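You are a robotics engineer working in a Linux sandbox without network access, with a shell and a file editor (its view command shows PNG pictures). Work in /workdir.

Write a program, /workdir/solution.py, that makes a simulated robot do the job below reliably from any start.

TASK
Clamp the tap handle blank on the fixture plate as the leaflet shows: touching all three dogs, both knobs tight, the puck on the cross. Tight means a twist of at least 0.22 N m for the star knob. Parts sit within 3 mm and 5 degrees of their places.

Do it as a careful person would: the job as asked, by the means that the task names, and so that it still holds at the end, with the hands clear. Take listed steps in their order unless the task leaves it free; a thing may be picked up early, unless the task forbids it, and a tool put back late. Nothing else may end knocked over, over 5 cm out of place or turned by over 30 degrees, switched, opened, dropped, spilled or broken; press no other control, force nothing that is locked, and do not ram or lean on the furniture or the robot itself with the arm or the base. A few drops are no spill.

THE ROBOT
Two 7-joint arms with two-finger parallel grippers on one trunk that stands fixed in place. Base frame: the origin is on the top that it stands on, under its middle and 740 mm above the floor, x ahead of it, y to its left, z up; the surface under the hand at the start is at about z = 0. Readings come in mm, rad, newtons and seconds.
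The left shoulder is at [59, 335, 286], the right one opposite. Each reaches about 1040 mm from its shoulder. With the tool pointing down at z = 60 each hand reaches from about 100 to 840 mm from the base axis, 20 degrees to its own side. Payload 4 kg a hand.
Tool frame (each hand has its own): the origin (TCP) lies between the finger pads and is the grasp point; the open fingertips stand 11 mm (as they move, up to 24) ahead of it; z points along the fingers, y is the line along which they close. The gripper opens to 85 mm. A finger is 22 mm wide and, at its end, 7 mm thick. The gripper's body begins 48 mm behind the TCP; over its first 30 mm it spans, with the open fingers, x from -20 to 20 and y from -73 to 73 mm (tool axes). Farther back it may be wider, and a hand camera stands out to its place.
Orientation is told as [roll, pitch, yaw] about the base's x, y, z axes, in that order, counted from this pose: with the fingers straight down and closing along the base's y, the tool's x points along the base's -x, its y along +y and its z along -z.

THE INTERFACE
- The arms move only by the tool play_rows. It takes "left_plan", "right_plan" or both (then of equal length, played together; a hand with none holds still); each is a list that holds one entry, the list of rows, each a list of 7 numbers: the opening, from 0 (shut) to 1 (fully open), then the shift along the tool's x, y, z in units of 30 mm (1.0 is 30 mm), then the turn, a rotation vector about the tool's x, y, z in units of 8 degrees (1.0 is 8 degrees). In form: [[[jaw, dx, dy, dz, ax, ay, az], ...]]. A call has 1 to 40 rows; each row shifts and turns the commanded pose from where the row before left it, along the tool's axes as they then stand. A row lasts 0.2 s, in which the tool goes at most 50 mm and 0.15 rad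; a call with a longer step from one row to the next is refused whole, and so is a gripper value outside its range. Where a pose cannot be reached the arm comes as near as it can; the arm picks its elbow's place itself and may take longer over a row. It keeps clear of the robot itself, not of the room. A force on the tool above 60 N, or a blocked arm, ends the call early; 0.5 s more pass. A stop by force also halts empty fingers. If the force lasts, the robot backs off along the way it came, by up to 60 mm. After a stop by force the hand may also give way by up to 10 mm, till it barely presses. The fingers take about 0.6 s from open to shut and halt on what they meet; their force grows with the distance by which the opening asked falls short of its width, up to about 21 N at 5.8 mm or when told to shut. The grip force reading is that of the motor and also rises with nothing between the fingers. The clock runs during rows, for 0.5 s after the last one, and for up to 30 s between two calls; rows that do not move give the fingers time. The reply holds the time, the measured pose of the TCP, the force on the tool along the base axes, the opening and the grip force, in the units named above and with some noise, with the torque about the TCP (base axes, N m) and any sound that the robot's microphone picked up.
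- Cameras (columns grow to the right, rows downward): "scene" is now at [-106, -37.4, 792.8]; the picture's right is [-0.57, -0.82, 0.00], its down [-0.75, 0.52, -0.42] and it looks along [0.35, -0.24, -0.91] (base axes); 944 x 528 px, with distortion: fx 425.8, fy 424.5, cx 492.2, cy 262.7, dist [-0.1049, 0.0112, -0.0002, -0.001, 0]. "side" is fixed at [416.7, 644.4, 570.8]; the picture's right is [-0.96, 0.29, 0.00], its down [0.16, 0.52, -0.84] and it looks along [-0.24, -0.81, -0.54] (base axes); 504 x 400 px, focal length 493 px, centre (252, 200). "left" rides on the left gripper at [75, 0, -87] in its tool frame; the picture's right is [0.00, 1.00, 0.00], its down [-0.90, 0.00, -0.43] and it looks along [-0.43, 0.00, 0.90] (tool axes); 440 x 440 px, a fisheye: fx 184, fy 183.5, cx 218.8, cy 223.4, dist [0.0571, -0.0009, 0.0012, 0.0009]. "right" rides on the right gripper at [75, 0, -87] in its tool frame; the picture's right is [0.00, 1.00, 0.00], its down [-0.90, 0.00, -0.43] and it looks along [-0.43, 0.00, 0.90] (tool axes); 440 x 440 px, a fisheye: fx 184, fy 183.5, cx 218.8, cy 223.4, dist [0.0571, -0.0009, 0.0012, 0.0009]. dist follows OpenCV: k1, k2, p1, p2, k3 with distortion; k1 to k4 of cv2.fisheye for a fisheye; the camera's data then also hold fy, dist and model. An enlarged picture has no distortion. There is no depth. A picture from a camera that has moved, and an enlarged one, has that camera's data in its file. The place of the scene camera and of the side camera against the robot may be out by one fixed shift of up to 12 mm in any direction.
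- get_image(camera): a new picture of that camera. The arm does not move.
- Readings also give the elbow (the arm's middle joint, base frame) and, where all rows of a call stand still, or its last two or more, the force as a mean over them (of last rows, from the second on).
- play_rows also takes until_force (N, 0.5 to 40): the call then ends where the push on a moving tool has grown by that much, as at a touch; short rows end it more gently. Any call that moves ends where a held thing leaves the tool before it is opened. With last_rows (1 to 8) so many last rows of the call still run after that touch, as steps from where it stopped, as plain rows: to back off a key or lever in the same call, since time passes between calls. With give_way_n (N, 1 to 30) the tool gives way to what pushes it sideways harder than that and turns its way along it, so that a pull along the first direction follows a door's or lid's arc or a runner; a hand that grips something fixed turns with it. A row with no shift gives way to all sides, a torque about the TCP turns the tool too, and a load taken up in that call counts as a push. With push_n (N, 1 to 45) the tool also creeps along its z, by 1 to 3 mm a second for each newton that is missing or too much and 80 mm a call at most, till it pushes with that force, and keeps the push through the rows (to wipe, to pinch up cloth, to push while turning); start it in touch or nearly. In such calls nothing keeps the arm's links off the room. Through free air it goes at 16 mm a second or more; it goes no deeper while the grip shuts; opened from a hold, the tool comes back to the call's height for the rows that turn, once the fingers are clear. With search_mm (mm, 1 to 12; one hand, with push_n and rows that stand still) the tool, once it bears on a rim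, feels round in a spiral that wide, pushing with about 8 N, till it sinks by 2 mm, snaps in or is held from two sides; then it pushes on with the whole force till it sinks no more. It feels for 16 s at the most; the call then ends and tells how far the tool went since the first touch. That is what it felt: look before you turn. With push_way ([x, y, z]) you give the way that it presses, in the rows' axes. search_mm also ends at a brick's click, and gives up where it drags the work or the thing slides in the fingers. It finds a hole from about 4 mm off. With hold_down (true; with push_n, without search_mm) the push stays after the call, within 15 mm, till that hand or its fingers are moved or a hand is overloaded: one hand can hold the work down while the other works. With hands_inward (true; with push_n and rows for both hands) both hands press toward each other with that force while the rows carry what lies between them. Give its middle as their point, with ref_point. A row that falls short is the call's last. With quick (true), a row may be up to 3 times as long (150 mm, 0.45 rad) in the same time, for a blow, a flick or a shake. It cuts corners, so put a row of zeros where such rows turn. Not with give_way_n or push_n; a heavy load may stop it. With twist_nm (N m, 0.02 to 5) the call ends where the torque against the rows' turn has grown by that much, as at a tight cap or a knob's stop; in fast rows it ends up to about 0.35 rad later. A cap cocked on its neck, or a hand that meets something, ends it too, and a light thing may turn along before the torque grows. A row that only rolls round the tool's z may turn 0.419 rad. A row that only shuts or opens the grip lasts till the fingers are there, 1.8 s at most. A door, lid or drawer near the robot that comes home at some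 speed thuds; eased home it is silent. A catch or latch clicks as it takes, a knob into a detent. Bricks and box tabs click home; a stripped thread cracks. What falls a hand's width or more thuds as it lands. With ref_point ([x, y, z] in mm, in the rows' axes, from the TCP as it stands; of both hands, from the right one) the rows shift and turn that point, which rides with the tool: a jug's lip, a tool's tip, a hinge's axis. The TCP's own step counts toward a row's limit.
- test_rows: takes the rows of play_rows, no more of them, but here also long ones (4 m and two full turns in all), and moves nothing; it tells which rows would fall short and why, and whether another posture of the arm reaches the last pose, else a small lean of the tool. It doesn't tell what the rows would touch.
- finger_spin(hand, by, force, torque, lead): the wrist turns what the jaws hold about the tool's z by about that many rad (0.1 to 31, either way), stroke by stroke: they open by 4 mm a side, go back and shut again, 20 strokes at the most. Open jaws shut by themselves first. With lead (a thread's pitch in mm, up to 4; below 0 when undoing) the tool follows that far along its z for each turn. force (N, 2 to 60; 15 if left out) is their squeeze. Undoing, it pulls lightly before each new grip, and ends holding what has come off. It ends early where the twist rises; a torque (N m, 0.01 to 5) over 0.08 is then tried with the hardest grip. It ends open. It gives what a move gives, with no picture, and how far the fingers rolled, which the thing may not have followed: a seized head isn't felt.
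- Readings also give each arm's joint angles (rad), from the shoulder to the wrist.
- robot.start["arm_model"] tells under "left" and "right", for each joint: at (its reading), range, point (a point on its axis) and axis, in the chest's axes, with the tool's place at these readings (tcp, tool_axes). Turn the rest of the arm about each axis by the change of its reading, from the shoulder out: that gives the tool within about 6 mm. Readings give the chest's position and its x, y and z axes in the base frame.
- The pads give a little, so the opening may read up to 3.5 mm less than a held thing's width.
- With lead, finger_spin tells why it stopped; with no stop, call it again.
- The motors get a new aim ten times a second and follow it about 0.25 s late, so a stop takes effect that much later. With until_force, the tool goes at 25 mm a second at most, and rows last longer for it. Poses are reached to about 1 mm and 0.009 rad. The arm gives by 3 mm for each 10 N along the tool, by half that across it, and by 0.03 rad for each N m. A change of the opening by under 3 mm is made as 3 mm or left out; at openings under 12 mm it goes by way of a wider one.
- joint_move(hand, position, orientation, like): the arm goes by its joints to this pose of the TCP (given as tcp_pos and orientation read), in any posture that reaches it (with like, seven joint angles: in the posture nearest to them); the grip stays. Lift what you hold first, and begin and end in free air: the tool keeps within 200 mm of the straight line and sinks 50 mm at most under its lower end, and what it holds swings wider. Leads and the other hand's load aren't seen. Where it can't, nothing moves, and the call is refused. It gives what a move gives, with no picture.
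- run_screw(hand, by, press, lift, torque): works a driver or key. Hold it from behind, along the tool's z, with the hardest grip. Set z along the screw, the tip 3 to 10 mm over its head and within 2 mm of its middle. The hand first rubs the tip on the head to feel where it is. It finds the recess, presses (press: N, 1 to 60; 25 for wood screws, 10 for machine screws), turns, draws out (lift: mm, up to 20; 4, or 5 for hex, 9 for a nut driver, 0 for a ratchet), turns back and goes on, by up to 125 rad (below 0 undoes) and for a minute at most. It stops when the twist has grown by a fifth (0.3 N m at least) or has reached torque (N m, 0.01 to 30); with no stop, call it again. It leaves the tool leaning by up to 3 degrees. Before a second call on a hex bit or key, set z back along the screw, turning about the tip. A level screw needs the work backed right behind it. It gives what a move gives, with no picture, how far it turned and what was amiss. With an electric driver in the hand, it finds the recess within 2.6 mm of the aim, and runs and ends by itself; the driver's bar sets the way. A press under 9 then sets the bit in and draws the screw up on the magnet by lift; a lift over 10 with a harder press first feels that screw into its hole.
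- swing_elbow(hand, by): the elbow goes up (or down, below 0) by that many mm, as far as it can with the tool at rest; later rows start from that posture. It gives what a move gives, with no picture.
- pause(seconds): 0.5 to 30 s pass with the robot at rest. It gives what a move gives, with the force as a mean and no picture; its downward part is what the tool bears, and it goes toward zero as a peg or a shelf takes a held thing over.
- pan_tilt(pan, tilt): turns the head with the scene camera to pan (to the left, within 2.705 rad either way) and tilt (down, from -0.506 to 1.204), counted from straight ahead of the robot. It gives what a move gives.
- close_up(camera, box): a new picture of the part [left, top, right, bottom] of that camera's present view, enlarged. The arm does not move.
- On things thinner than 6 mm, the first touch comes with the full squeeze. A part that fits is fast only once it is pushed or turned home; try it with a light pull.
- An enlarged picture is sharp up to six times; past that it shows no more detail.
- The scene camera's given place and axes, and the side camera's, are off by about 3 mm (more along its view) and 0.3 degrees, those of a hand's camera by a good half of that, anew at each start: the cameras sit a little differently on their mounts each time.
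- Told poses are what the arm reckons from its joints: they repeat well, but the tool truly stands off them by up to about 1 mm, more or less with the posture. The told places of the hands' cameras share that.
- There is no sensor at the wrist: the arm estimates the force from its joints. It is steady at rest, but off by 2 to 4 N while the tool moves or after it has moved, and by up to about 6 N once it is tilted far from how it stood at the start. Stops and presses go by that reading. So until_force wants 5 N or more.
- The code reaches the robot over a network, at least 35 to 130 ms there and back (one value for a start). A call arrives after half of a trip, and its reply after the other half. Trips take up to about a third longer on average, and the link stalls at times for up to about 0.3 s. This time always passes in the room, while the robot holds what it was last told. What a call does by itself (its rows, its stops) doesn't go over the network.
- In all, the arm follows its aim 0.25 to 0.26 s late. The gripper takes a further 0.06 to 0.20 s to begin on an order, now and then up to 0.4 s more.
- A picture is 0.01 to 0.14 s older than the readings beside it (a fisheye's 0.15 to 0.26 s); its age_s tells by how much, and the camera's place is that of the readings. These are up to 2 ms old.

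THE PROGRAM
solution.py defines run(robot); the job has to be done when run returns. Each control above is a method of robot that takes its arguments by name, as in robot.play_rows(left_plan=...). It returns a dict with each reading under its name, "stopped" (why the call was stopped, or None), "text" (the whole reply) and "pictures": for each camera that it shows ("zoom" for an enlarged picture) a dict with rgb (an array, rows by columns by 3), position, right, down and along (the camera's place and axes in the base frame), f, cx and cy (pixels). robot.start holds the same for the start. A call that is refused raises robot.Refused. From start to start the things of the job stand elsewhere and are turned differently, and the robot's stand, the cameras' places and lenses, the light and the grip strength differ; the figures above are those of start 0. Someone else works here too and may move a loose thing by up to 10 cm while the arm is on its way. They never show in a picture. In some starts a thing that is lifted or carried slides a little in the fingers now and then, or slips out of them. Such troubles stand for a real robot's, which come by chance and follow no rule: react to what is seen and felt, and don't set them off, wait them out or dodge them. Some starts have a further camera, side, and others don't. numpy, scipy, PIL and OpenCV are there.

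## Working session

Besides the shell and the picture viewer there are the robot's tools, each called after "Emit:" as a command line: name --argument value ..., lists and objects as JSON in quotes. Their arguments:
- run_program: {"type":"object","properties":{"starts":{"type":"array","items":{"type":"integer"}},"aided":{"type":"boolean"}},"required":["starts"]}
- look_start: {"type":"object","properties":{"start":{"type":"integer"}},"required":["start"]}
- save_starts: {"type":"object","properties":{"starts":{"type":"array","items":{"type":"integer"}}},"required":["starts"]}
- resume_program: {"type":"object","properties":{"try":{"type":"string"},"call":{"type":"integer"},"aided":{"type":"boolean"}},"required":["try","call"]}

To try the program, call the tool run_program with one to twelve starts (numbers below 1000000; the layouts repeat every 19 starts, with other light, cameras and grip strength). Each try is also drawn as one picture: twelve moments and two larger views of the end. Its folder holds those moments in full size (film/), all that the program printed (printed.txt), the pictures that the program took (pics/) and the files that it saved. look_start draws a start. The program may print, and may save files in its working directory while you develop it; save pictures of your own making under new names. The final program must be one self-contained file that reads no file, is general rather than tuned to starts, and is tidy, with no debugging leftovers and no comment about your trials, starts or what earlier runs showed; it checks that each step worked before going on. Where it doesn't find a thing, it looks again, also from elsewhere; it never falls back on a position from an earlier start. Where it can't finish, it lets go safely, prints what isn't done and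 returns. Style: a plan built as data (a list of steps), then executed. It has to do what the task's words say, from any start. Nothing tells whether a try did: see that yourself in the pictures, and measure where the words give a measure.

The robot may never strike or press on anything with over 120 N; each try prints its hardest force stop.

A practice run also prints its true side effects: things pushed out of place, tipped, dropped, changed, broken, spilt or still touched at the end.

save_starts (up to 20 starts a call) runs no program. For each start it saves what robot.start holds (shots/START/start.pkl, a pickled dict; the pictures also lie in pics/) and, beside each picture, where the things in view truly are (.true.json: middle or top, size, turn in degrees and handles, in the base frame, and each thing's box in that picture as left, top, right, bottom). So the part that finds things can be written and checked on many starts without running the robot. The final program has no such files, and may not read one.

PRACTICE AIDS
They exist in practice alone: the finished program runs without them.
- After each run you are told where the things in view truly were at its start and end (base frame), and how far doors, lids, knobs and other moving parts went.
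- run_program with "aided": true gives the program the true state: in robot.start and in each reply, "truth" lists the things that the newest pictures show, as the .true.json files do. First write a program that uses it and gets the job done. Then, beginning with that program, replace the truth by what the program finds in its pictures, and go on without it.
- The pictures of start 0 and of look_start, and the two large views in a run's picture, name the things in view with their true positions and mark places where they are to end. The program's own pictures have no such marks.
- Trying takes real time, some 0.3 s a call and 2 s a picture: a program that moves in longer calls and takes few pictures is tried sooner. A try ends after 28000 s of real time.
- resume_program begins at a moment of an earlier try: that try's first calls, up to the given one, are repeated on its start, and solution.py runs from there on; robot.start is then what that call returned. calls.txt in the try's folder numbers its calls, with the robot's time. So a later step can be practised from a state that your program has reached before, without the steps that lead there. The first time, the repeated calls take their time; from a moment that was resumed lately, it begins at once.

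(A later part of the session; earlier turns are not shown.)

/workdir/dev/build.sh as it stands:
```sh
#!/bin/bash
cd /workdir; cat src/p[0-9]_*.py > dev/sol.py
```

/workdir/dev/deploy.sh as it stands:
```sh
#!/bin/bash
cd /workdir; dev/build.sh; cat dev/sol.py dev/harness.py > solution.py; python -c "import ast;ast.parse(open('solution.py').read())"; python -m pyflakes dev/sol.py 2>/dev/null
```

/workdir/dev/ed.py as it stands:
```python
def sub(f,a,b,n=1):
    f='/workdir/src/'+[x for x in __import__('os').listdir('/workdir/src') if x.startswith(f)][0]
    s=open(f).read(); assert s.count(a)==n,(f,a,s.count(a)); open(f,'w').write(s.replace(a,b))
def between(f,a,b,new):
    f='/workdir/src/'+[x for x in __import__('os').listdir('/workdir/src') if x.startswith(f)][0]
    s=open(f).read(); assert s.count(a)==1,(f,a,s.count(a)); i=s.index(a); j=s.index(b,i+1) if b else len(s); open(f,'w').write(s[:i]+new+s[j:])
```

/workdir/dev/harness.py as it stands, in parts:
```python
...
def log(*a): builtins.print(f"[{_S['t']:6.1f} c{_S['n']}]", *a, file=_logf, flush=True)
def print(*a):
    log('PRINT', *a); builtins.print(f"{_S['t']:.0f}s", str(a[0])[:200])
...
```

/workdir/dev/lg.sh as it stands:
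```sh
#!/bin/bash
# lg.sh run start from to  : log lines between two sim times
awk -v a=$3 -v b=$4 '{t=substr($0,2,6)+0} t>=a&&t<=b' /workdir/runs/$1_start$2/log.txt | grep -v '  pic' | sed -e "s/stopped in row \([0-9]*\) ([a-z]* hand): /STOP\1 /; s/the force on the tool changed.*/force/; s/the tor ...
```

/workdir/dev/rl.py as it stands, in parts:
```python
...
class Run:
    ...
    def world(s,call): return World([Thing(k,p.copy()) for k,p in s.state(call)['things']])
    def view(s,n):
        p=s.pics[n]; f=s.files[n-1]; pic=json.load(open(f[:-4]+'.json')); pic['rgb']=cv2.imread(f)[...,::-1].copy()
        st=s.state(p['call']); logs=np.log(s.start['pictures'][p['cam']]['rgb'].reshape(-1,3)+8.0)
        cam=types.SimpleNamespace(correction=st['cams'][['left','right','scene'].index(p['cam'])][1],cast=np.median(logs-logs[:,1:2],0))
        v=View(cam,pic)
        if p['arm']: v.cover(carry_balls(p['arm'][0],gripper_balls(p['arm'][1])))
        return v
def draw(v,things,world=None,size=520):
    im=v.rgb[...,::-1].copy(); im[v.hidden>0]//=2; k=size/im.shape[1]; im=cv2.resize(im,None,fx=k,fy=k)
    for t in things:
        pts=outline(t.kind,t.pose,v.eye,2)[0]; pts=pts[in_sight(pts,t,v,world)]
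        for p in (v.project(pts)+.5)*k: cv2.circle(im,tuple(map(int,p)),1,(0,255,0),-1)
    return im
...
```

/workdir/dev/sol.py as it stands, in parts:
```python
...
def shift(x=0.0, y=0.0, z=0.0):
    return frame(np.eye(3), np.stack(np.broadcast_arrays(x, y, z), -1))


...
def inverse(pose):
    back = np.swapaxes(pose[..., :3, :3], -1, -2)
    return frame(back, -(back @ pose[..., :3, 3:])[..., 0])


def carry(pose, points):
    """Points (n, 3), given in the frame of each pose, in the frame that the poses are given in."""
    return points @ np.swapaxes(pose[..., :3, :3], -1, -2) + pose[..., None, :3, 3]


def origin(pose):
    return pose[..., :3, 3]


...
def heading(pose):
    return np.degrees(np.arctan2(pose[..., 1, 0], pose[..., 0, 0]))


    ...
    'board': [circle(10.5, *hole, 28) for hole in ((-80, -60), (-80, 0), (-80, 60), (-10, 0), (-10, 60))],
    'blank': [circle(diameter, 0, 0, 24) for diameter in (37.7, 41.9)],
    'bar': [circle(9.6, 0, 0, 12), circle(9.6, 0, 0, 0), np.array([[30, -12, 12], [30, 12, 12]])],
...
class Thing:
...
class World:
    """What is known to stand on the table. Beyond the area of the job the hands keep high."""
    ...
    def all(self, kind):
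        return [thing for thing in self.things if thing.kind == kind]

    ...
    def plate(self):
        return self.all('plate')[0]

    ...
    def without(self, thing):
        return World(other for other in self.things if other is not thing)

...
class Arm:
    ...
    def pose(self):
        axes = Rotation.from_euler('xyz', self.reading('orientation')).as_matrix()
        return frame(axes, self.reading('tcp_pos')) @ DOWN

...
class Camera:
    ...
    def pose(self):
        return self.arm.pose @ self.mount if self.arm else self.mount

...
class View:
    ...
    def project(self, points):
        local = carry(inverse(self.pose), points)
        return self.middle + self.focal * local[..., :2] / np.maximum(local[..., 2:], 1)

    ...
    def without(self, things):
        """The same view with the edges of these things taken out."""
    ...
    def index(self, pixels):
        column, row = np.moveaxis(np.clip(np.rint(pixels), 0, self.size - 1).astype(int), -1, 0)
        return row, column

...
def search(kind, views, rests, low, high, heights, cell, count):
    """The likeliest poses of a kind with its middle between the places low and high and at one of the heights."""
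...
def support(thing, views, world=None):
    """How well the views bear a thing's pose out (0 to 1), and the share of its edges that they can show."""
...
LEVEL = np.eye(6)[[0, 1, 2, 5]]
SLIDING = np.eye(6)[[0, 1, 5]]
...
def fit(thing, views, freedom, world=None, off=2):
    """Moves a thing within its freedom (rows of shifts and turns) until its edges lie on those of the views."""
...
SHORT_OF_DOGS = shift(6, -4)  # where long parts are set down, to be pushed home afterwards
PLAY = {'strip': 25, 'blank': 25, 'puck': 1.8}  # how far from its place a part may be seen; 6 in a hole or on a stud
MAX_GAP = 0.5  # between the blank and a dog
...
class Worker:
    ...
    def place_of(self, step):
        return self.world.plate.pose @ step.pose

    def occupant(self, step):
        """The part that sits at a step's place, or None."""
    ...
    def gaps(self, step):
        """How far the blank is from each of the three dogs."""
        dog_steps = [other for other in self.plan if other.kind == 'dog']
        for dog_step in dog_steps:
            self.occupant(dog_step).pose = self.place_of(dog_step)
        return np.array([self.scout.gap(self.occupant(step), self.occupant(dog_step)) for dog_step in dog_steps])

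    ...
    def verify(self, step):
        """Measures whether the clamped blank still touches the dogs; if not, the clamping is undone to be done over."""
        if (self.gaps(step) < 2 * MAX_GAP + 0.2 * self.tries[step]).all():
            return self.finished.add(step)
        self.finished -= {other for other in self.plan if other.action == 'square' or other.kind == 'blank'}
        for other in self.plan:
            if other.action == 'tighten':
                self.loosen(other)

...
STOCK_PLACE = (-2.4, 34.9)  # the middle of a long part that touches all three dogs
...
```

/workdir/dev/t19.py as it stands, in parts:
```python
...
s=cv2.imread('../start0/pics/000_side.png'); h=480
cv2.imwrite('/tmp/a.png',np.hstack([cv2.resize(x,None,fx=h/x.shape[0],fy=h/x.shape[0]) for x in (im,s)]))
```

```bash
cd /workdir; bash dev/lg.sh 039 151 1170 1420 230 | grep -E "PICK|HOLD|found|REVIEW|PLATE|LOWER|SEAT|SLIP|PRINT|STEP" | cut -c1-230 | head -70
```

```text
[1174.1 c692] LOWER left 1.5 plate moved [-0.4 0.3] -0.07
[1180.8 c698] found puck [225.2 -105.3 25.7] T0.0 h4.2 err [-0.8 -0.3 -0.3] trueT0 yaw32.0 [0.02]
[1180.8 c698] STEP put the puck at (-2.4, 34.9) cpu 64
[1180.8 c698] PICK left puck [225.2 -105.3 25.7] T0.0 h4.2 cost 1.0 width 30 lean 0 0 to [304.3 -98. 50.]
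[1183.3 c700] REVIEW puck moved [-0.4 -0.3 0.] err [-1.2 -0.6 -0.3] trueT0 yaw32.0 [0.55, 0.45, 0.71] lost []
[1193.5 c708] HOLD puck shift [0. 0. 0.] turn [0. 0. 0.] | old err [-1.3 -0.1 -0.7] trueT1 yaw39.0 | new err [-1.3 -0.1 -0.7] trueT1 yaw39.0 sup 0.61 0.62 pic 179
[1193.5 c709] PLATE [0.64, 0.64] elev 65 moved [-0. 0.1] err [-0.7 -1. -0.] trueT0 yaw-90.0
[1199.6 c713] LOWER left -0.4 plate moved [-0. 0.1] -0.0
[1199.6 c713] SEAT True puck err [-1.4 -0.4 -0.4] trueT0 yaw39.0
[1204.8 c719] found puck [305. -100.2 58.5] T0.0 h29.1 err [-1. -2.2 0.5] trueT0 yaw39.0 [0.67]
[1204.8 c719] STEP put the puck at (-2.4, 34.9) cpu 64
[1204.8 c719] PICK left puck [305. -100.2 58.5] T0.0 h29.1 cost 0.9 width 30 lean 0 0 to [304.3 -97.8 50.]
[1207.1 c721] REVIEW puck moved [-0.4 2.1 -0.] err [-1.3 -0.2 0.5] trueT0 yaw39.0 [0.43, 0.57, 0.48, 0.64] lost []
[1216.5 c729] HOLD puck shift [0. 0. 0.] turn [0. 0. 0.] | old err [-1.6 -1. 1.2] trueT1 yaw37.0 | new err [-1.6 -1. 1.2] trueT1 yaw37.0 sup 0.59 0.61 pic 184
[1216.5 c730] PLATE [0.64, 0.64] elev 64 moved [0.1 -0.1] err [-0.5 -1.1 -0.] trueT0 yaw-90.0
[1222.6 c734] LOWER left 0.7 plate moved [0.1 -0.1] -0.04
[1222.6 c734] SEAT True puck err [-1.4 -1.1 0.7] trueT0 yaw36.0
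[1228.0 c740] found puck [304.9 -100. 58.4] T0.0 h29.3 err [-1.1 -3. 0.4] trueT0 yaw37.0 [0.68]
[1228.0 c740] STEP put the puck at (-2.4, 34.9) cpu 65
[1228.0 c740] PICK left puck [304.9 -100. 58.4] T0.0 h29.3 cost 0.9 width 30 lean 0 0 to [304.4 -97.9 50.]
[1230.3 c742] REVIEW puck moved [-0.2 2.1 0.] err [-1.3 -1. 0.4] trueT0 yaw37.0 [0.48, 0.55, 0.48, 0.65] lost []
[1240.0 c750] HOLD puck shift [0. 0. 0.] turn [0. 0. 0.] | old err [-0.8 -0.3 1.3] trueT0 yaw34.0 | new err [-0.8 -0.3 1.3] trueT0 yaw34.0 sup 0.61 0.62 pic 189
[1240.0 c751] PLATE [0.63, 0.63] elev 64 moved [-0. -0.4] err [-0.6 -1.4 -0.] trueT0 yaw-90.0
[1246.2 c755] LOWER left 0.8 plate moved [-0. -0.4] -0.06
[1246.2 c755] SEAT True puck err [-1.5 -0.4 0.8] trueT0 yaw34.0
[1251.4 c761] found puck [304.7 -100.8 58.5] T0.0 h27.9 err [-1.3 -2.8 0.5] trueT0 yaw34.0 [0.67]
[1251.4 c761] STEP put the puck at (-2.4, 34.9) cpu 66
[1251.4 c761] PICK left puck [304.7 -100.8 58.5] T0.0 h27.9 cost 0.9 width 30 lean 0 0 to [304.4 -98.3 50.]
[1253.7 c763] REVIEW puck moved [-0.1 2.1 0.] err [-1.3 -0.7 0.5] trueT0 yaw34.0 [0.49, 0.51, 0.44, 0.65] lost []
[1263.0 c771] HOLD puck shift [0. 0. 0.] turn [0. 0. 0.] | old err [-1.6 -0.4 1.2] trueT1 yaw32.0 | new err [-1.6 -0.4 1.2] trueT1 yaw32.0 sup 0.62 0.63 pic 194
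[1263.0 c772] PLATE [0.61, 0.61] elev 64 moved [-0.2 0.5] err [-0.8 -0.9 -0.] trueT0 yaw-90.0
[1269.2 c776] LOWER left 0.4 plate moved [-0.2 0.5] 0.06
[1269.2 c776] SEAT True puck err [-1. -1. 0.4] trueT0 yaw32.0
[1274.5 c782] found puck [304.3 -99.8 58.] T0.0 h29.3 err [-0.7 -2.8 0.] trueT0 yaw32.0 [0.64]
[1274.5 c782] STEP put the puck at (-2.4, 34.9) cpu 67
[1274.5 c782] PICK left puck [304.3 -99.8 58.] T0.0 h29.3 cost 1.0 width 30 lean 0 0 to [304.1 -97.8 50.]
[1276.8 c784] REVIEW puck moved [0.1 1.7 0.] err [-0.6 -1. 0.] trueT0 yaw32.0 [0.35, 0.37, 0.43, 0.64] lost []
[1286.6 c792] HOLD puck shift [0. 0. 0.] turn [0. 0. 0.] | old err [-0.7 -0.3 0.5] trueT0 yaw30.0 | new err [-0.7 -0.3 0.5] trueT0 yaw30.0 sup 0.59 0.59 pic 199
[1286.6 c793] PLATE [0.62, 0.62] elev 64 moved [0.4 -0.] err [-0.4 -0.9 -0.] trueT0 yaw-90.0
[1292.6 c797] LOWER left 0.3 plate moved [0.4 -0.] 0.02
[1292.6 c797] SEAT True puck err [-0.7 -1. 0.3] trueT0 yaw29.0
[1298.2 c803] found puck [304.7 -100. 58.2] T0.0 h28.6 err [-0.3 -2. 0.2] trueT0 yaw29.0 [0.66]
[1298.2 c803] STEP put the puck at (-2.4, 34.9) cpu 68
[1298.2 c803] PICK left puck [304.7 -100. 58.2] T0.0 h28.6 cost 0.9 width 30 lean 0 0 to [304.5 -97.8 50.]
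[1300.5 c805] REVIEW puck moved [-0.6 1.8 -0.] err [-0.8 -0.2 0.2] trueT0 yaw29.0 [0.45, 0.6, 0.45, 0.62] lost []
[1310.0 c813] HOLD puck shift [0. 0. 0.] turn [0. 0. 0.] | old err [-0.8 -1.1 0.2] trueT0 yaw27.0 | new err [-0.8 -1.1 0.2] trueT0 yaw27.0 sup 0.58 0.6 pic 204
[1310.0 c814] PLATE [0.62, 0.62] elev 64 moved [-0.2 -0.2] err [-0.7 -1.2 -0.] trueT0 yaw-90.0
[1316.2 c818] LOWER left 0.6 plate moved [-0.2 -0.2] -0.01
[1316.2 c818] SEAT True puck err [-1.7 -1. 0.6] trueT0 yaw27.0
[1321.6 c824] found puck [304.9 -100.6 58.8] T0.0 h30.2 err [-1.1 -2.6 0.8] trueT0 yaw27.0 [0.66]
[1321.6 c824] STEP put the puck at (-2.4, 34.9) cpu 69
[1321.6 c824] PICK left puck [304.9 -100.6 58.8] T0.0 h30.2 cost 0.9 width 30 lean 0 0 to [304.3 -98. 50.]
[1323.8 c826] REVIEW puck moved [-0.8 1.7 0.] err [-1.8 -0.9 0.8] trueT0 yaw27.0 [0.56, 0.61, 0.45, 0.62] lost []
[1332.6 c833] SLIP time_s: 1332.6
[1332.6 c833] PRINT Trouble with "put the puck at (-2.4, 34.9)": the puck slipped out of the fingers
[1336.7 c838] NOT found
[1342.3 c844] found puck [304.6 -99. 58.9] T0.0 h3.5 err [-1.4 -1. 0.9] trueT0 yaw24.0 [0.12]
[1342.3 c844] STEP check the plate at (0, 0) cpu 71
[1350.7 c854] REVIEW [0.44, 0.25, 0.15, 0.2, 0.33, 0.29, 0.24, 0.34, 0.34, 0.49, 0.32, 0.47] lost []
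[1350.7 c854] PRINT The blank is clamped.
```

```bash
cd /workdir; grep -E "LOCATE|GAPS|THREAD" runs/039_start151/log.txt | cut -c1-330; ls runs/039_start151; bash dev/lg.sh 039 151 1199 1205 200; grep -E "c71[5-9]\].*pic" runs/039_start151/log.txt
```

```text
[ 507.2 c279]  LOCATE strip off [ 7.1 -3.4] 0.1 err [ 0.6  0.3 -0. ] trueT0 yaw90.0 [0.86, 0.86, 0.8] pic 97
[ 548.1 c308]  LOCATE strip off [-0.7  0. ] 0.1 err [-0.3  1.1 -0. ] trueT0 yaw90.0 [0.83, 0.83, 0.81] pic 101
[ 608.7 c351]  LOCATE blank off [ 4.5 -3.8] 0.0 err [ 0.3  1.1 -0. ] trueT0 yaw90.0 [0.8, 0.8, 0.7] pic 113
[ 646.7 c380]  LOCATE blank off [ 0.3 -0.5] 0.2 err [-0.7 -1.1 -0. ] trueT0 yaw90.0 [0.83, 0.83, 0.55] pic 117
[ 652.9 c386]  GAPS blank [0.35, 0.17, 0.36] pic 120 dog tilts ['0', '0', '1']
[ 801.0 c490]  THREAD True err [-1.1 -1.   1.4] trueT0 yaw170.0 plate[270,-100,35]y-90t0 dog[340,-190,22]y124t0 dog[340,-55,22]y6t0 dog[295,36,22]y-52t0 strip[305,-97,22]y90t0 blank[305,-97,38]y90t0
[ 833.0 c513]  THREAD True err [-1.  -0.7  1. ] trueT0 yaw-70.0 plate[270,-100,35]y-90t0 dog[340,-190,22]y124t0 dog[340,-55,22]y6t0 dog[295,36,22]y-52t0 strip[305,-97,22]y90t0 blank[305,-97,38]y90t0
[ 841.4 c520]  LOCATE blank off [ 0.3 -0.6] 0.1 err [-1.6 -1.5 -0. ] trueT0 yaw90.0 [0.71, 0.71, 0.53] pic 151
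[ 847.3 c526]  GAPS blank [0.13, 0.51, 0.15] pic 154 dog tilts ['0', '0', '0']
[ 889.9 c557]  LOCATE blank off [ 1.1 -0.2] 0.2 err [-0.6 -0.9 -0. ] trueT0 yaw90.0 [0.74, 0.74, 0.59] pic 158
[ 897.0 c563]  GAPS blank [0.44, 0.02, 0.4] pic 161 dog tilts ['0', '0', '0']
[ 899.0 c565]  LOCATE bar off [ 1.  -0.4] 0.3 err [ 0.3 -0.6 -0. ] trueT0 yaw-90.0 [0.76, 0.76, 0.67] pic 162
[ 901.2 c567]  LOCATE bar off [0.9 0. ] 0.4 err [-0.2 -0.2 -0. ] trueT0 yaw-90.0 [0.74, 0.74, 0.65] pic 163
[1145.4 c676]  GAPS blank [0.38, 0.1, 0.26] pic 172 dog tilts ['0', '0', '0']
calls.txt
film
film.png
log.txt
pics
printed.txt
solution.py
states.pkl
[1199.6 c713] L 3 jaw 0 UF6 -> [304. -98.8 76.] [0.2 0. 29.8] F [-2.1 -2.2 2.3] Tz 0.07 w 29.1 j [1.1 0.7 0.1 1.7 -0.1 0.8 1.7] STOP3 force
[1199.6 c713] LOWER left -0.4 plate moved [-0. 0.1] -0.0
[1199.6 c713] SEAT True puck err [-1.4 -0.4 -0.4] trueT0 yaw39.0
[1200.7 c714] L 1 jaw 39 -> [304. -98.7 76.] [0.2 0. 29.8] F [-2. -2.1 1.8] Tz 0.1 w 39.3 j [1.1 0.7 0.1 1.7 -0.1 0.8 1.7] 
[1201.9 c715] L 3 jaw 39 -> [304.4 -98.1 141.3] [0.2 0. 29.8] F [0. -2.1 0.] Tz 0.15 w 39.3 j [1.1 0.6 0.1 1.6 -0.1 1. 1.7] 
[1201.9 c715] INSPECT puck [304.6 -98.4 57.6] T0.0 h29.8 {'expected': np.True_}
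[1203.0 c716] L 2 jaw 39 -> [322.4 -88.7 147.2] [0. 0. 29.9] F [-0.8 -2.3 0.5] Tz 0.07 w 39.3 j [1.1 0.6 0.1 1.6 -0.1 1. 1.7] 
[1204.8 c718] L 5 jaw 39 -> [387.2 -111.2 147.7] [0.2 0. 60.] F [-3. -2. 1.] Tz 0.06 w 39.3 j [1.1 0.7 0.3 1.4 -0.2 1.1 1.3] 
[1204.8 c719] found puck [305. -100.2 58.5] T0.0 h29.1 err [-1. -2.2 0.5] trueT0 yaw39.0 [0.67]
[1204.8 c719] STEP put the puck at (-2.4, 34.9) cpu 64
[1204.8 c719] PICK left puck [305. -100.2 58.5] T0.0 h29.1 cost 0.9 width 30 lean 0 0 to [304.3 -97.8 50.]
[1203.0 c717]    pic 181 {'camera': 'left', 'box': [172, 151, 266, 246]}
[1204.8 c719]    pic 182 {'camera': 'left', 'box': [241, 145, 332, 240]}
```

```bash
cd /workdir/dev; cat > t24.py <<'E'
import rl,sys
from rl import *
r=Run('039',151); W=r.world(719); views=[r.view(181),r.view(182)]
blank=W.all('blank')[0]; puck=W.all('puck')[0]
print('blank',origin(blank.pose),heading(blank.pose),'plate',origin(W.plate.pose),'puck',origin(puck.pose))
W2=W.without(puck)
p=fit(copy.copy(puck),views,LEVEL,W2,off=3); print('puck seen',origin(p.pose),support(p,views,W2))
W.things[W.things.index(puck)]=p
ims=[]
for off in (1.0,2,3):
  for du in (0,-2,2):
    b=copy.copy(blank); b.pose=b.pose@shift(du)
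    s=fit(b,views,LEVEL,W.without(blank),off=off); print(off,du,origin(s.pose),heading(s.pose).round(1),np.round(support(s,views,W.without(blank)),3).tolist())
s=fit(copy.copy(blank),views,LEVEL,W.without(blank),off=3)
cv2.imwrite('/tmp/a.png',np.hstack([draw(v,[s],W.without(blank),600) for v in views]))
E
python t24.py
```

```text
blank [304.  -98.9  26. ] -90.53493401479403 plate [ 269.3 -100.     0. ] puck [ 305.  -100.2   50.5]
puck seen [305.2 -97.9  49.1] (np.float64(0.6659279523961537), np.float64(1.0))
1.0 0 [304.2 -98.1  24.7] -90.3 [0.521, 0.556]
1.0 -2 [304.2 -96.6  24.7] -90.4 [0.57, 0.564]
1.0 2 [304.2 -99.7  24.5] -90.4 [0.495, 0.537]
2 0 [304.2 -96.7  24.6] -90.4 [0.571, 0.564]
2 -2 [304.2 -96.6  24.6] -90.4 [0.566, 0.564]
2 2 [304.2 -98.1  24.6] -90.3 [0.521, 0.556]
3 0 [304.2 -96.6  24.6] -90.4 [0.57, 0.564]
3 -2 [304.2 -96.6  24.6] -90.4 [0.568, 0.564]
3 2 [304.2 -96.9  24.5] -90.4 [0.569, 0.564]
```

View /tmp/a.png

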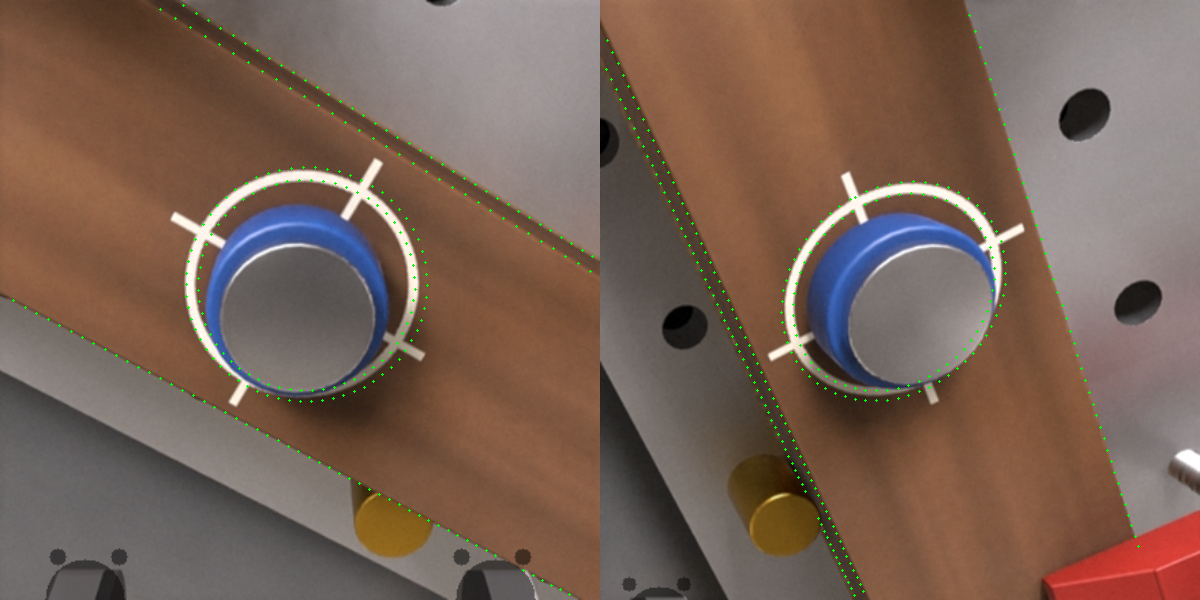

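```bash
cd /workdir/dev; export OMP_NUM_THREADS=1 OPENBLAS_NUM_THREADS=1; cat > t24.py <<'E'
import rl,sys,os
from rl import *
for d in sorted(glob.glob('/workdir/runs/03[0-9]_start*')+glob.glob('/workdir/runs/02[89]_start*')):
    run,st=d.split('/')[-1].split('_start')
    try: r=Run(run,st)
    except Exception as e: continue
    for i,l in enumerate(r.log):
        if 'found puck' in l and 'SEAT True puck' in ' '.join(r.log[max(0,i-14):i]):
            call=int(re.search(r' c(\d+)\]',l)[1]); ps=[n for n,p in r.pics.items() if p['line']<i][-2:]
            later=[k for k in r.states if k>=call]
            if not later: continue
            W=World([Thing(k,p.copy()) for k,p in r.states[min(later)]['things']])
            try: views=[r.view(n) for n in ps]
            except Exception as e: print(run,st,'no pics'); break
            blank=W.all('blank')[0]; puck=W.all('puck')[0]; old=origin(inverse(blank.pose)@puck.pose)
            out=[]
            for v in views:
                p=fit(Thing('puck',blank.pose@shift(z=24)),[v],SLIDING,W.without(puck),off=4)
                W2=W.without(puck); W2.things.append(p); W3=W2.without(blank)
                res=[]
                for du in (0,-2,2):
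                    s=fit(Thing('blank',blank.pose@shift(du)),[v],SLIDING,W3,off=3 if du==0 else 2); res.append((support(s,[v],W3)[0],origin(inverse(s.pose)@p.pose)[:2]))
                out.append((res[0][1],max(res,key=lambda x:x[0])[1]))
            print(run,st,'old',old[:2],'new',*[o[0] for o in out],'best',*[o[1] for o in out],'blank vs plate',origin(inverse(W.plate.pose)@blank.pose)[:2]-STOCK_PLACE,flush=True)
E
python t24.py
```

```text
028 113 old [0.3 1.3] new [-0.1  1.3] [1.5 1.1] best [-0.1  1.3] [1.5 1.1] blank vs plate [ 0.8 -0.2]
028 95 old [-0.  -0.5] new [-0.5 -0.5] [ 1.  -0.7] best [-0.5 -0.5] [ 1.  -0.7] blank vs plate [-0.8  0.3]
037 100 old [ 1.3 -0. ] new [ 0.1 -0.1] [ 0.2 -0.1] best [ 1.7 -0.5] [ 0.2 -0.1] blank vs plate [ 0.6 -0.5]
037 100 old [-0.1  0.7] new [0.  0.5] [-1.   0.3] best [0.  0.5] [-1.   0.3] blank vs plate [ 0.6 -0.5]
037 109 old [ 0.1 -0.3] new [ 0.1 -0.4] [ 0.5 -0. ] best [ 0.4 -0.4] [ 0.5 -0. ] blank vs plate [-0.6 -0.6]
037 98 old [-0.2  0.8] new [0.3 0.4] [-0.1  0.7] best [-0.5  0.4] [1.3 0.7] blank vs plate [ 0.7 -0.6]
038 97 old [ 0.6 -0.1] new [ 1.4 -0.9] [-0.6 -0.4] best [ 1.4 -0.9] [-0.4 -0.4] blank vs plate [ 0.9 -0.2]
039 128 old [-0.5  0.8] new [-0.3  1.4] [1.2 0.7] best [-0.3  1.4] [1.4 0.8] blank vs plate [-0.8  0.6]
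039 128 old [0.1 0.8] new [-0.7  1.4] [1.1 1.1] best [-0.7  1.4] [1.1 1.1] blank vs plate [-0.8  0.6]
039 151 old [1.3 1. ] new [-0.6  1. ] [1.4 1.3] best [1.2 1. ] [1.4 1.3] blank vs plate [ 1.1 -0.2]
039 151 old [1.  0.8] new [-0.9  0.7] [1.1 1. ] best [1.1 0.7] [1.1 1. ] blank vs plate [ 1.1 -0.2]
039 151 old [1.4 0.6] new [-0.5  0.7] [1.6 1.1] best [1.4 0.7] [1.7 0.9] blank vs plate [ 1.1 -0.2]
039 151 old [0.9 0.4] new [-1.   0.6] [1.2 0.8] best [1.1 0.6] [1.2 0.8] blank vs plate [ 1.1 -0.2]
039 151 old [1.1 0.5] new [-0.9  0.7] [1.3 0.9] best [1.1 0.7] [1.4 0.7] blank vs plate [ 1.1 -0.2]
039 151 old [1.5 0.9] new [-0.2  1.1] [2.3 0.9] best [-0.2  1. ] [2.3 1. ] blank vs plate [ 1.1 -0.2]
```

```bash
cd /workdir/dev; export OMP_NUM_THREADS=1 OPENBLAS_NUM_THREADS=1; cat > t25.py <<'E'
import rl,sys,os
from rl import *
from scipy.ndimage import map_coordinates
ims=[]
for run,st in (('039',151),('039',128),('037',100),('037',109),('038',97)):
    r=Run(run,st)
    for i,l in enumerate(r.log):
        if 'found puck' in l and 'SEAT True puck' in ' '.join(r.log[max(0,i-14):i]):
            call=int(re.search(r' c(\d+)\]',l)[1]); ps=[n for n,p in r.pics.items() if p['line']<i][-2:]
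            W=r.world(call); blank=W.all('blank')[0]
            for n in ps:
                v=r.view(n); k=10
                u,w=np.meshgrid(np.arange(-32,32,1/k),np.arange(32,-32,-1/k))
                px=v.project(carry(blank.pose,np.c_[u.ravel(),w.ravel(),np.full(u.size,24)])).astype(np.float32).reshape(*u.shape,2)
                im=cv2.remap(v.rgb[...,::-1].copy(),px[...,0],px[...,1],cv2.INTER_CUBIC); ims.append(cv2.resize(im,(400,400)))
                g=im[...,:3].min(2).astype(float); P=[[],[]]
                rr=np.arange(15.5,24,0.05)
                for a in np.radians(np.arange(0,360,3)):
                    if abs((np.degrees(a)+45)%90-45)<9: continue
                    prof=map_coordinates(g,[(32-rr*np.sin(a))*k,(32+rr*np.cos(a))*k],order=1)
                    j=prof.argmax(); lo=np.percentile(prof,10); h=(prof[j]+lo)/2
                    if prof[j]-lo<80: continue
                    above=np.flatnonzero(prof>h)
                    if above[0]<3 or above[-1]>len(rr)-3 or np.ptp(above)+1!=len(above): continue
                    if im[int((32-rr[above[0]-3]*np.sin(a))*k),int((32+rr[above[0]-3]*np.cos(a))*k)][0]>im[int((32-rr[above[0]-3]*np.sin(a))*k),int((32+rr[above[0]-3]*np.cos(a))*k)][2]: continue
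                    for q,R in zip(P,(rr[above[0]],rr[above[-1]])): q.append([R*np.cos(a),R*np.sin(a)])
                o=[]
                for q in P:
                    q=np.array(q)
                    if len(q)<20: o.append('few'); continue
                    s=np.linalg.lstsq(np.c_[2*q,np.ones(len(q))],(q**2).sum(1),rcond=None)[0]; o.append(f'c({s[0]:.1f},{s[1]:.1f}) D{2*np.sqrt(s[2]+s[0]**2+s[1]**2):.2f} n{len(q)}')
                print(run,st,n,*o)
            break
cv2.imwrite('/tmp/a.png',np.hstack(ims[:3]))
E
python t25.py
```

```text
039 151 181 c(-1.3,0.1) D36.80 n68 c(-1.3,0.1) D40.16 n68
039 151 182 c(-1.3,0.4) D36.76 n61 c(-1.3,0.4) D40.14 n61
039 128 156 c(0.7,-0.4) D37.01 n64 c(0.7,-0.4) D40.42 n64
039 128 157 c(0.4,-0.3) D36.80 n61 c(0.4,-0.3) D40.13 n61
037 100 139 c(-1.1,0.3) D36.87 n78 c(-1.1,0.3) D40.20 n78
037 100 140 c(-1.0,0.6) D36.94 n53 c(-1.2,0.9) D39.90 n53
037 109 154 c(0.8,1.2) D36.85 n68 c(0.8,1.2) D40.13 n68
037 109 155 c(1.4,0.9) D36.78 n59 c(1.4,0.9) D40.02 n59
038 97 160 c(-1.0,0.4) D36.81 n58 c(-1.0,0.4) D40.22 n58
038 97 161 c(-0.7,0.7) D36.75 n46 c(-0.8,0.7) D40.14 n46
```

View /tmp/a.png

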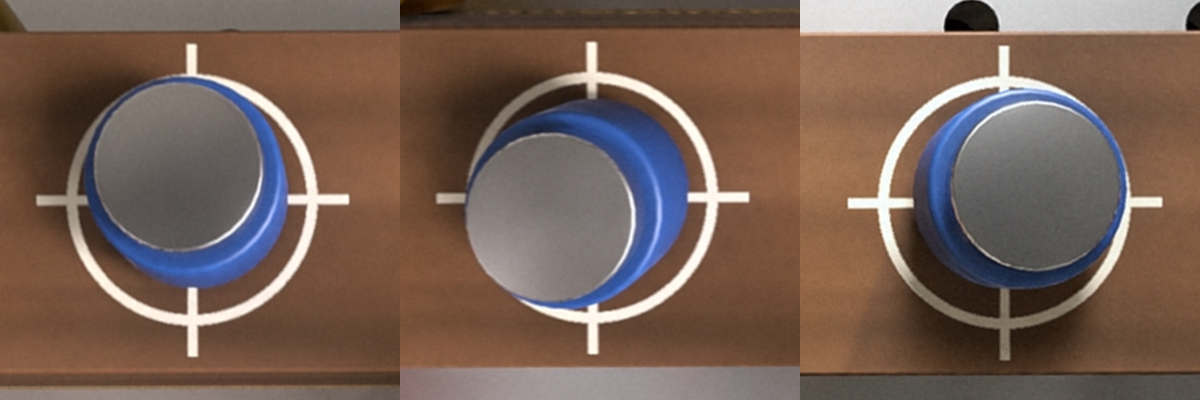

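```bash
cd /workdir/dev; export OMP_NUM_THREADS=1 OPENBLAS_NUM_THREADS=1; python - <<'E'
import sys; sys.path.insert(0,'/workdir/dev')
from ed import *
sub('p2',"(37.7, 41.9)","(36.8, 40.2)")
E
bash build.sh; cat > t24.py <<'E'
import rl,sys,os
from rl import *
for d in sorted(glob.glob('/workdir/runs/03[0-9]_start*')+glob.glob('/workdir/runs/02[89]_start*')):
    run,st=d.split('/')[-1].split('_start')
    try: r=Run(run,st)
    except Exception as e: continue
    for i,l in enumerate(r.log):
        if 'found puck' in l and 'SEAT True puck' in ' '.join(r.log[max(0,i-14):i]):
            call=int(re.search(r' c(\d+)\]',l)[1]); ps=[n for n,p in r.pics.items() if p['line']<i][-2:]
            later=[k for k in r.states if k>=call]
            if not later: continue
            W=World([Thing(k,p.copy()) for k,p in r.states[min(later)]['things']])
            try: views=[r.view(n) for n in ps]
            except Exception as e: print(run,st,'no pics'); break
            blank=W.all('blank')[0]; puck=W.all('puck')[0]; old=origin(inverse(blank.pose)@puck.pose)
            out=[]
            for v in views:
                p=fit(Thing('puck',blank.pose@shift(z=24)),[v],SLIDING,W.without(puck),off=4)
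                W2=W.without(puck); W2.things.append(p); W3=W2.without(blank)
                res=[]
                for du in (0,-2,2):
                    s=fit(Thing('blank',blank.pose@shift(du)),[v],SLIDING,W3,off=3); res.append(origin(inverse(s.pose)@p.pose)[:2])
                out.append(res)
            p=fit(Thing('puck',blank.pose@shift(z=24)),views,LEVEL,W.without(puck),off=4); W2=W.without(puck); W2.things.append(p)
            two=[origin(inverse(fit(Thing('blank',blank.pose@shift(du)),views,LEVEL,W2.without(blank),off=3).pose)@p.pose) for du in (0,-2,2)]
            print(run,st,'two',*two,'v1',*out[0],'v2',*out[1],flush=True)
E
python t24.py
```

```text
028 113 two [ 0.6  1.3 25.5] [ 0.6  1.3 25.5] [ 0.5  1.3 25.5] v1 [0.4 0.8] [0.4 0.8] [0.4 0.8] v2 [0.8 1.1] [0.8 1.1] [0.8 1. ]
028 95 two [ 0.1 -0.6 22.8] [ 0.2 -0.6 22.8] [ 0.1 -0.6 22.8] v1 [ 0.1 -0.6] [ 0.1 -0.6] [ 0.1 -0.6] v2 [ 0.3 -0.7] [ 2.2 -0.6] [ 0.3 -0.7]
037 100 two [ 1.1 -0.4 24.1] [ 1.1 -0.4 24. ] [ 1.1 -0.3 24.4] v1 [ 0.8 -0.6] [ 0.8 -0.6] [ 0.8 -0.6] v2 [ 1.  -0.2] [ 1.  -0.2] [ 1.  -0.2]
037 100 two [ 0.2  0.2 24. ] [ 0.2  0.2 24. ] [-0.2  0.7 25.7] v1 [-0.2  0. ] [-0.2  0. ] [-0.2  0. ] v2 [-0.1  0.2] [-0.1  0.2] [-1.9  0.3]
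037 109 two [-0.7 -0.4 23.8] [ 1.3 -0.3 24.2] [-0.7 -0.4 23.8] v1 [-0.7 -0.4] [-0.7 -0.4] [-0.7 -0.4] v2 [-0.3 -0.4] [1.5 0.1] [-0.3 -0.4]
037 98 two [ 0.3  0.4 24.7] [ 0.3  0.4 24.7] [ 0.3  0.3 24.7] v1 [0.6 0.4] [0.6 0.4] [0.6 0.4] v2 [0.6 0.6] [0.6 0.6] [0.6 0.6]
038 97 two [ 0.4 -0.8 23.9] [ 0.4 -0.8 23.9] [-0.  -0.1 26.2] v1 [ 0.6 -0.8] [ 0.6 -0.8] [ 0.6 -0.8] v2 [ 0.2 -0.6] [ 0.2 -0.6] [ 0.2 -0.6]
039 128 two [ 0.5  1.2 23.4] [ 0.5  1.  24.1] [ 0.5  1.2 23.4] v1 [0.4 1.4] [0.4 1.4] [0.4 1.4] v2 [0.5 0.9] [0.5 0.9] [0.5 0.9]
039 128 two [ 0.   1.2 25.2] [ 0.9  0.8 26.5] [-0.1  1.1 25.6] v1 [0.1 1.4] [0.1 1.4] [0.1 1.4] v2 [0.2 1.2] [0.2 1.2] [0.2 1.2]
039 151 two [ 0.6  1.  24.2] [ 0.6  1.  24.2] [ 0.6  1.  24.2] v1 [0.3 0.9] [0.3 0.9] [0.3 0.9] v2 [0.7 1. ] [0.7 1. ] [0.7 1. ]
039 151 two [ 0.2  0.8 24.2] [ 0.2  0.8 24.2] [ 0.2  0.8 24.2] v1 [0.1 0.7] [0.1 0.7] [0.1 0.7] v2 [0.4 0.9] [0.4 0.9] [0.4 0.9]
039 151 two [ 0.6  0.7 23.8] [ 0.6  0.7 23.8] [ 0.6  0.7 23.8] v1 [0.5 0.6] [0.5 0.6] [0.5 0.6] v2 [0.8 0.9] [0.8 0.9] [0.8 0.9]
039 151 two [ 0.3  0.4 23.9] [ 0.3  0.4 23.9] [ 0.3  0.4 23.9] v1 [0.1 0.6] [0.1 0.6] [0.1 0.6] v2 [0.6 0.4] [0.6 0.4] [0.6 0.4]
039 151 two [ 0.4  0.5 23.8] [ 0.4  0.5 23.8] [ 0.4  0.5 23.8] v1 [0.1 0.6] [0.1 0.6] [0.1 0.6] v2 [0.7 0.6] [0.7 0.6] [0.7 0.6]
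039 151 two [ 1.1  0.9 24. ] [ 1.1  0.9 24. ] [ 1.1  0.9 24. ] v1 [0.8 1. ] [0.8 1. ] [0.8 1. ] v2 [1.4 0.9] [1.4 0.9] [1.4 0.9]
```

```bash
cd /workdir/dev; python - <<'E'
import sys; sys.path.insert(0,'/workdir/dev')
from ed import *
sub('p8',"""        if (self.gaps(step) < 2 * MAX_GAP + 0.2 * self.tries[step]).all():
            return""","""        if (self.gaps(step) < 2 * MAX_GAP + 0.2 * self.tries[step]).all():
            self.occupant(step).pose = self.place_of(step)
            return""")
sub('p8',"'puck': 1.8}","'puck': 2.0}")
E
bash deploy.sh; rm -rf /tmp/src_040; cp -r /workdir/src /tmp/src_040; df -h /workdir | tail -1
```

```text
/dev/vda        252G  5.0G   77G   7% /
```

Emit:
run_program --starts '[135,105]' --aided true

```text
start 135: the program ran to its end; ended at 570 s after 347 calls; force stops 0; side effects: none; picture: runs/040_start135/film.png
truly, at the start (base frame, mm): fixture plate middle [220.0, -100.0, 35.0], turned -90.0 degrees; brass stop dog middle [284.0, 282.0, 30.0], turned 72.0 degrees; brass stop dog middle [279.0, 244.0, 30.0], turned 173.0 degrees; brass stop dog middle [269.0, 104.0, 30.0], turned -154.0 degrees; fiberboard spoil strip middle [315.0, -543.0, 26.0], turned -2.0 degrees; walnut tap handle blank middle [317.0, -456.0, 34.0], turned -2.0 degrees; touch-off puck middle [322.0, 105.0, 20.0], turned -11.0 degrees; heel post middle [90.0, 264.0, 11.0], turned -93.0 degrees; clamp bar middle [260.0, -376.0, 28.0], turned -92.0 degrees; heel post middle [271.0, 146.0, 35.0], turned -169.0 degrees; clamp bar middle [380.0, -379.0, 28.0], turned -92.0 degrees; star knob middle [364.0, 263.0, 24.0], turned -146.0 degrees; star knob middle [218.0, 136.0, 24.0], turned 83.0 degrees; fixture leaflet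 middle [497.0, -71.0, 133.0], turned -86.0 degrees; green t-shirt middle [498.0, 678.0, 48.0], its own corners (two of the hem, then the upper outer ends) [[592.0, 686.0, 7.0], [487.0, 659.0, 6.0], [578.0, 807.0, 16.0], [567.0, 618.0, 5.0]], the middle of its top edge [387.0, 710.0, 9.0], 12% lying open; shirt tub middle [490.0, 700.0, 43.0], turned -90.0 degrees
truly, at the end (base frame, mm): fixture plate middle [221.0, -100.0, 35.0], turned -90.0 degrees; brass stop dog middle [291.0, -55.0, 22.0], turned -24.0 degrees; brass stop dog middle [246.0, 35.0, 22.0], turned 74.0 degrees; brass stop dog middle [291.0, -190.0, 22.0], turned 103.0 degrees; fiberboard spoil strip middle [256.0, -98.0, 22.0], turned 90.0 degrees; walnut tap handle blank middle [256.0, -98.0, 38.0], turned 90.0 degrees; touch-off puck middle [322.0, 105.0, 20.0], turned -11.0 degrees; heel post middle [105.0, 292.0, 11.0], turned -22.0 degrees; clamp bar middle [260.0, -376.0, 28.0], turned -92.0 degrees; heel post middle [156.0, -10.0, 27.0], turned -164.0 degrees; clamp bar middle [380.0, -379.0, 28.0], turned -92.0 degrees; star knob middle [364.0, 263.0, 24.0], turned -146.0 degrees; star knob middle [218.0, 136.0, 24.0], turned 83.0 degrees; blue towel middle [122.0, -697.0, 24.0], its own corners [[118.0, -642.0, 1.0], [-6.0, -675.0, 15.0], [117.0, -745.0, 48.0], [249.0, -610.0, 1.0]], 22% lying open; folded green t-shirt middle [93.0, 716.0, 29.0], turned -89.0 degrees; folded green t-shirt middle [110.0, 721.0, 9.0], turned -91.0 degrees
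426s Trouble with "put the post at (90, -65)": the left hand cannot get at the post this way
442s Trouble with "put the post at (90, -65)": the fingers closed to 0 mm, which is not the width of the post
467s Trouble with "put the post at (90, -65)": the post slipped out of the fingers
492s Trouble with "put the post at (90, -65)": the right hand cannot get at the post this way
492s Trouble with "put the post at (90, -65)": there is no way to take the post
508s Trouble with "put the post at (90, -65)": there is no way to take the post
512s Trouble with "put the post at (90, -65)": there is no way to take the post
517s Trouble with "put the post at (90, -65)": there is no way to take the post
521s Trouble with "put the post at (90, -65)": there is no way to take the post
526s Trouble with "put the post at (90, -65)": there is no way to take the post
548s Trouble with "put the post at (90, -65)": the right hand cannot get at the post this way
562s Trouble with "put the post at (90, -65)": the right hand cannot get at the post this way
570s Not done: put the post at (90, -65); put the bar at (-90, -20); put the bar at (90, -20); put the knob at (-90, -20); put the knob at (90, -20); snug the blank at (-2.4, 34.9); square the bar at (-90,
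sim 570s real 768s cpu 64s calls 347 pics 106 mem 221

start 105: the program ran to its end; ended at 1001 s after 664 calls; force stops 0; side effects: none; picture: runs/040_start105/film.png
truly, at the start (base frame, mm): fixture plate middle [265.0, -97.0, 35.0], turned 170.0 degrees; brass stop dog middle [240.0, 176.0, 30.0], turned -84.0 degrees; brass stop dog middle [180.0, 62.0, 30.0], turned -179.0 degrees; brass stop dog middle [265.0, 112.0, 30.0], turned 128.0 degrees; fiberboard spoil strip middle [300.0, -542.0, 26.0], turned 2.0 degrees; walnut tap handle blank middle [297.0, -455.0, 34.0], turned 2.0 degrees; touch-off puck middle [346.0, 55.0, 20.0], turned -170.0 degrees; heel post middle [265.0, 26.0, 11.0], turned 71.0 degrees; clamp bar middle [236.0, -379.0, 28.0], turned -88.0 degrees; heel post middle [167.0, 101.0, 23.0], turned 19.0 degrees; clamp bar middle [356.0, -376.0, 28.0], turned -88.0 degrees; star knob middle [369.0, 219.0, 24.0], turned 76.0 degrees; star knob middle [384.0, 144.0, 24.0], turned 149.0 degrees; fixture leaflet middle [574.0, -94.0, 133.0], turned -92.0 degrees; green t-shirt middle [548.0, 628.0, 48.0], its own corners (two of the hem, then the upper outer ends) [[642.0, 636.0, 7.0], [537.0, 609.0, 6.0], [628.0, 757.0, 16.0], [617.0, 568.0, 5.0]], the middle of its top edge [437.0, 660.0, 9.0], 12% lying open; pin board middle [290.0, 150.0, 14.0], turned -90.0 degrees
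truly, at the end (base frame, mm): fixture plate middle [265.0, -97.0, 35.0], turned 170.0 degrees; brass stop dog middle [164.0, -151.0, 22.0], turned -23.0 degrees; brass stop dog middle [297.0, -174.0, 22.0], turned 156.0 degrees; brass stop dog middle [394.0, -144.0, 22.0], turned 95.0 degrees; fiberboard spoil strip middle [261.0, -132.0, 22.0], turned -10.0 degrees; walnut tap handle blank middle [262.0, -132.0, 38.0], turned -10.0 degrees; touch-off puck middle [263.0, -132.0, 58.0], turned -175.0 degrees; heel post middle [187.0, -18.0, 27.0], turned -96.0 degrees; clamp bar middle [181.0, -58.0, 56.0], turned 172.0 degrees; heel post middle [364.0, -48.0, 27.0], turned -55.0 degrees; clamp bar middle [358.0, -89.0, 56.0], turned 169.0 degrees; star knob middle [180.0, -62.0, 73.0], turned -180.0 degrees; star knob middle [357.0, -93.0, 73.0], turned -169.0 degrees; folded green t-shirt middle [143.0, 666.0, 29.0], turned -89.0 degrees; blue towel middle [172.0, -747.0, 24.0], its own corners [[168.0, -692.0, 1.0], [44.0, -725.0, 15.0], [167.0, -795.0, 48.0], [299.0, -660.0, 1.0]], 22% lying open; folded green t-shirt middle [160.0, 671.0, 9.0], turned -91.0 degrees
1001s The blank is clamped.
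sim 1001s real 1515s cpu 51s calls 664 pics 156 mem 221
```

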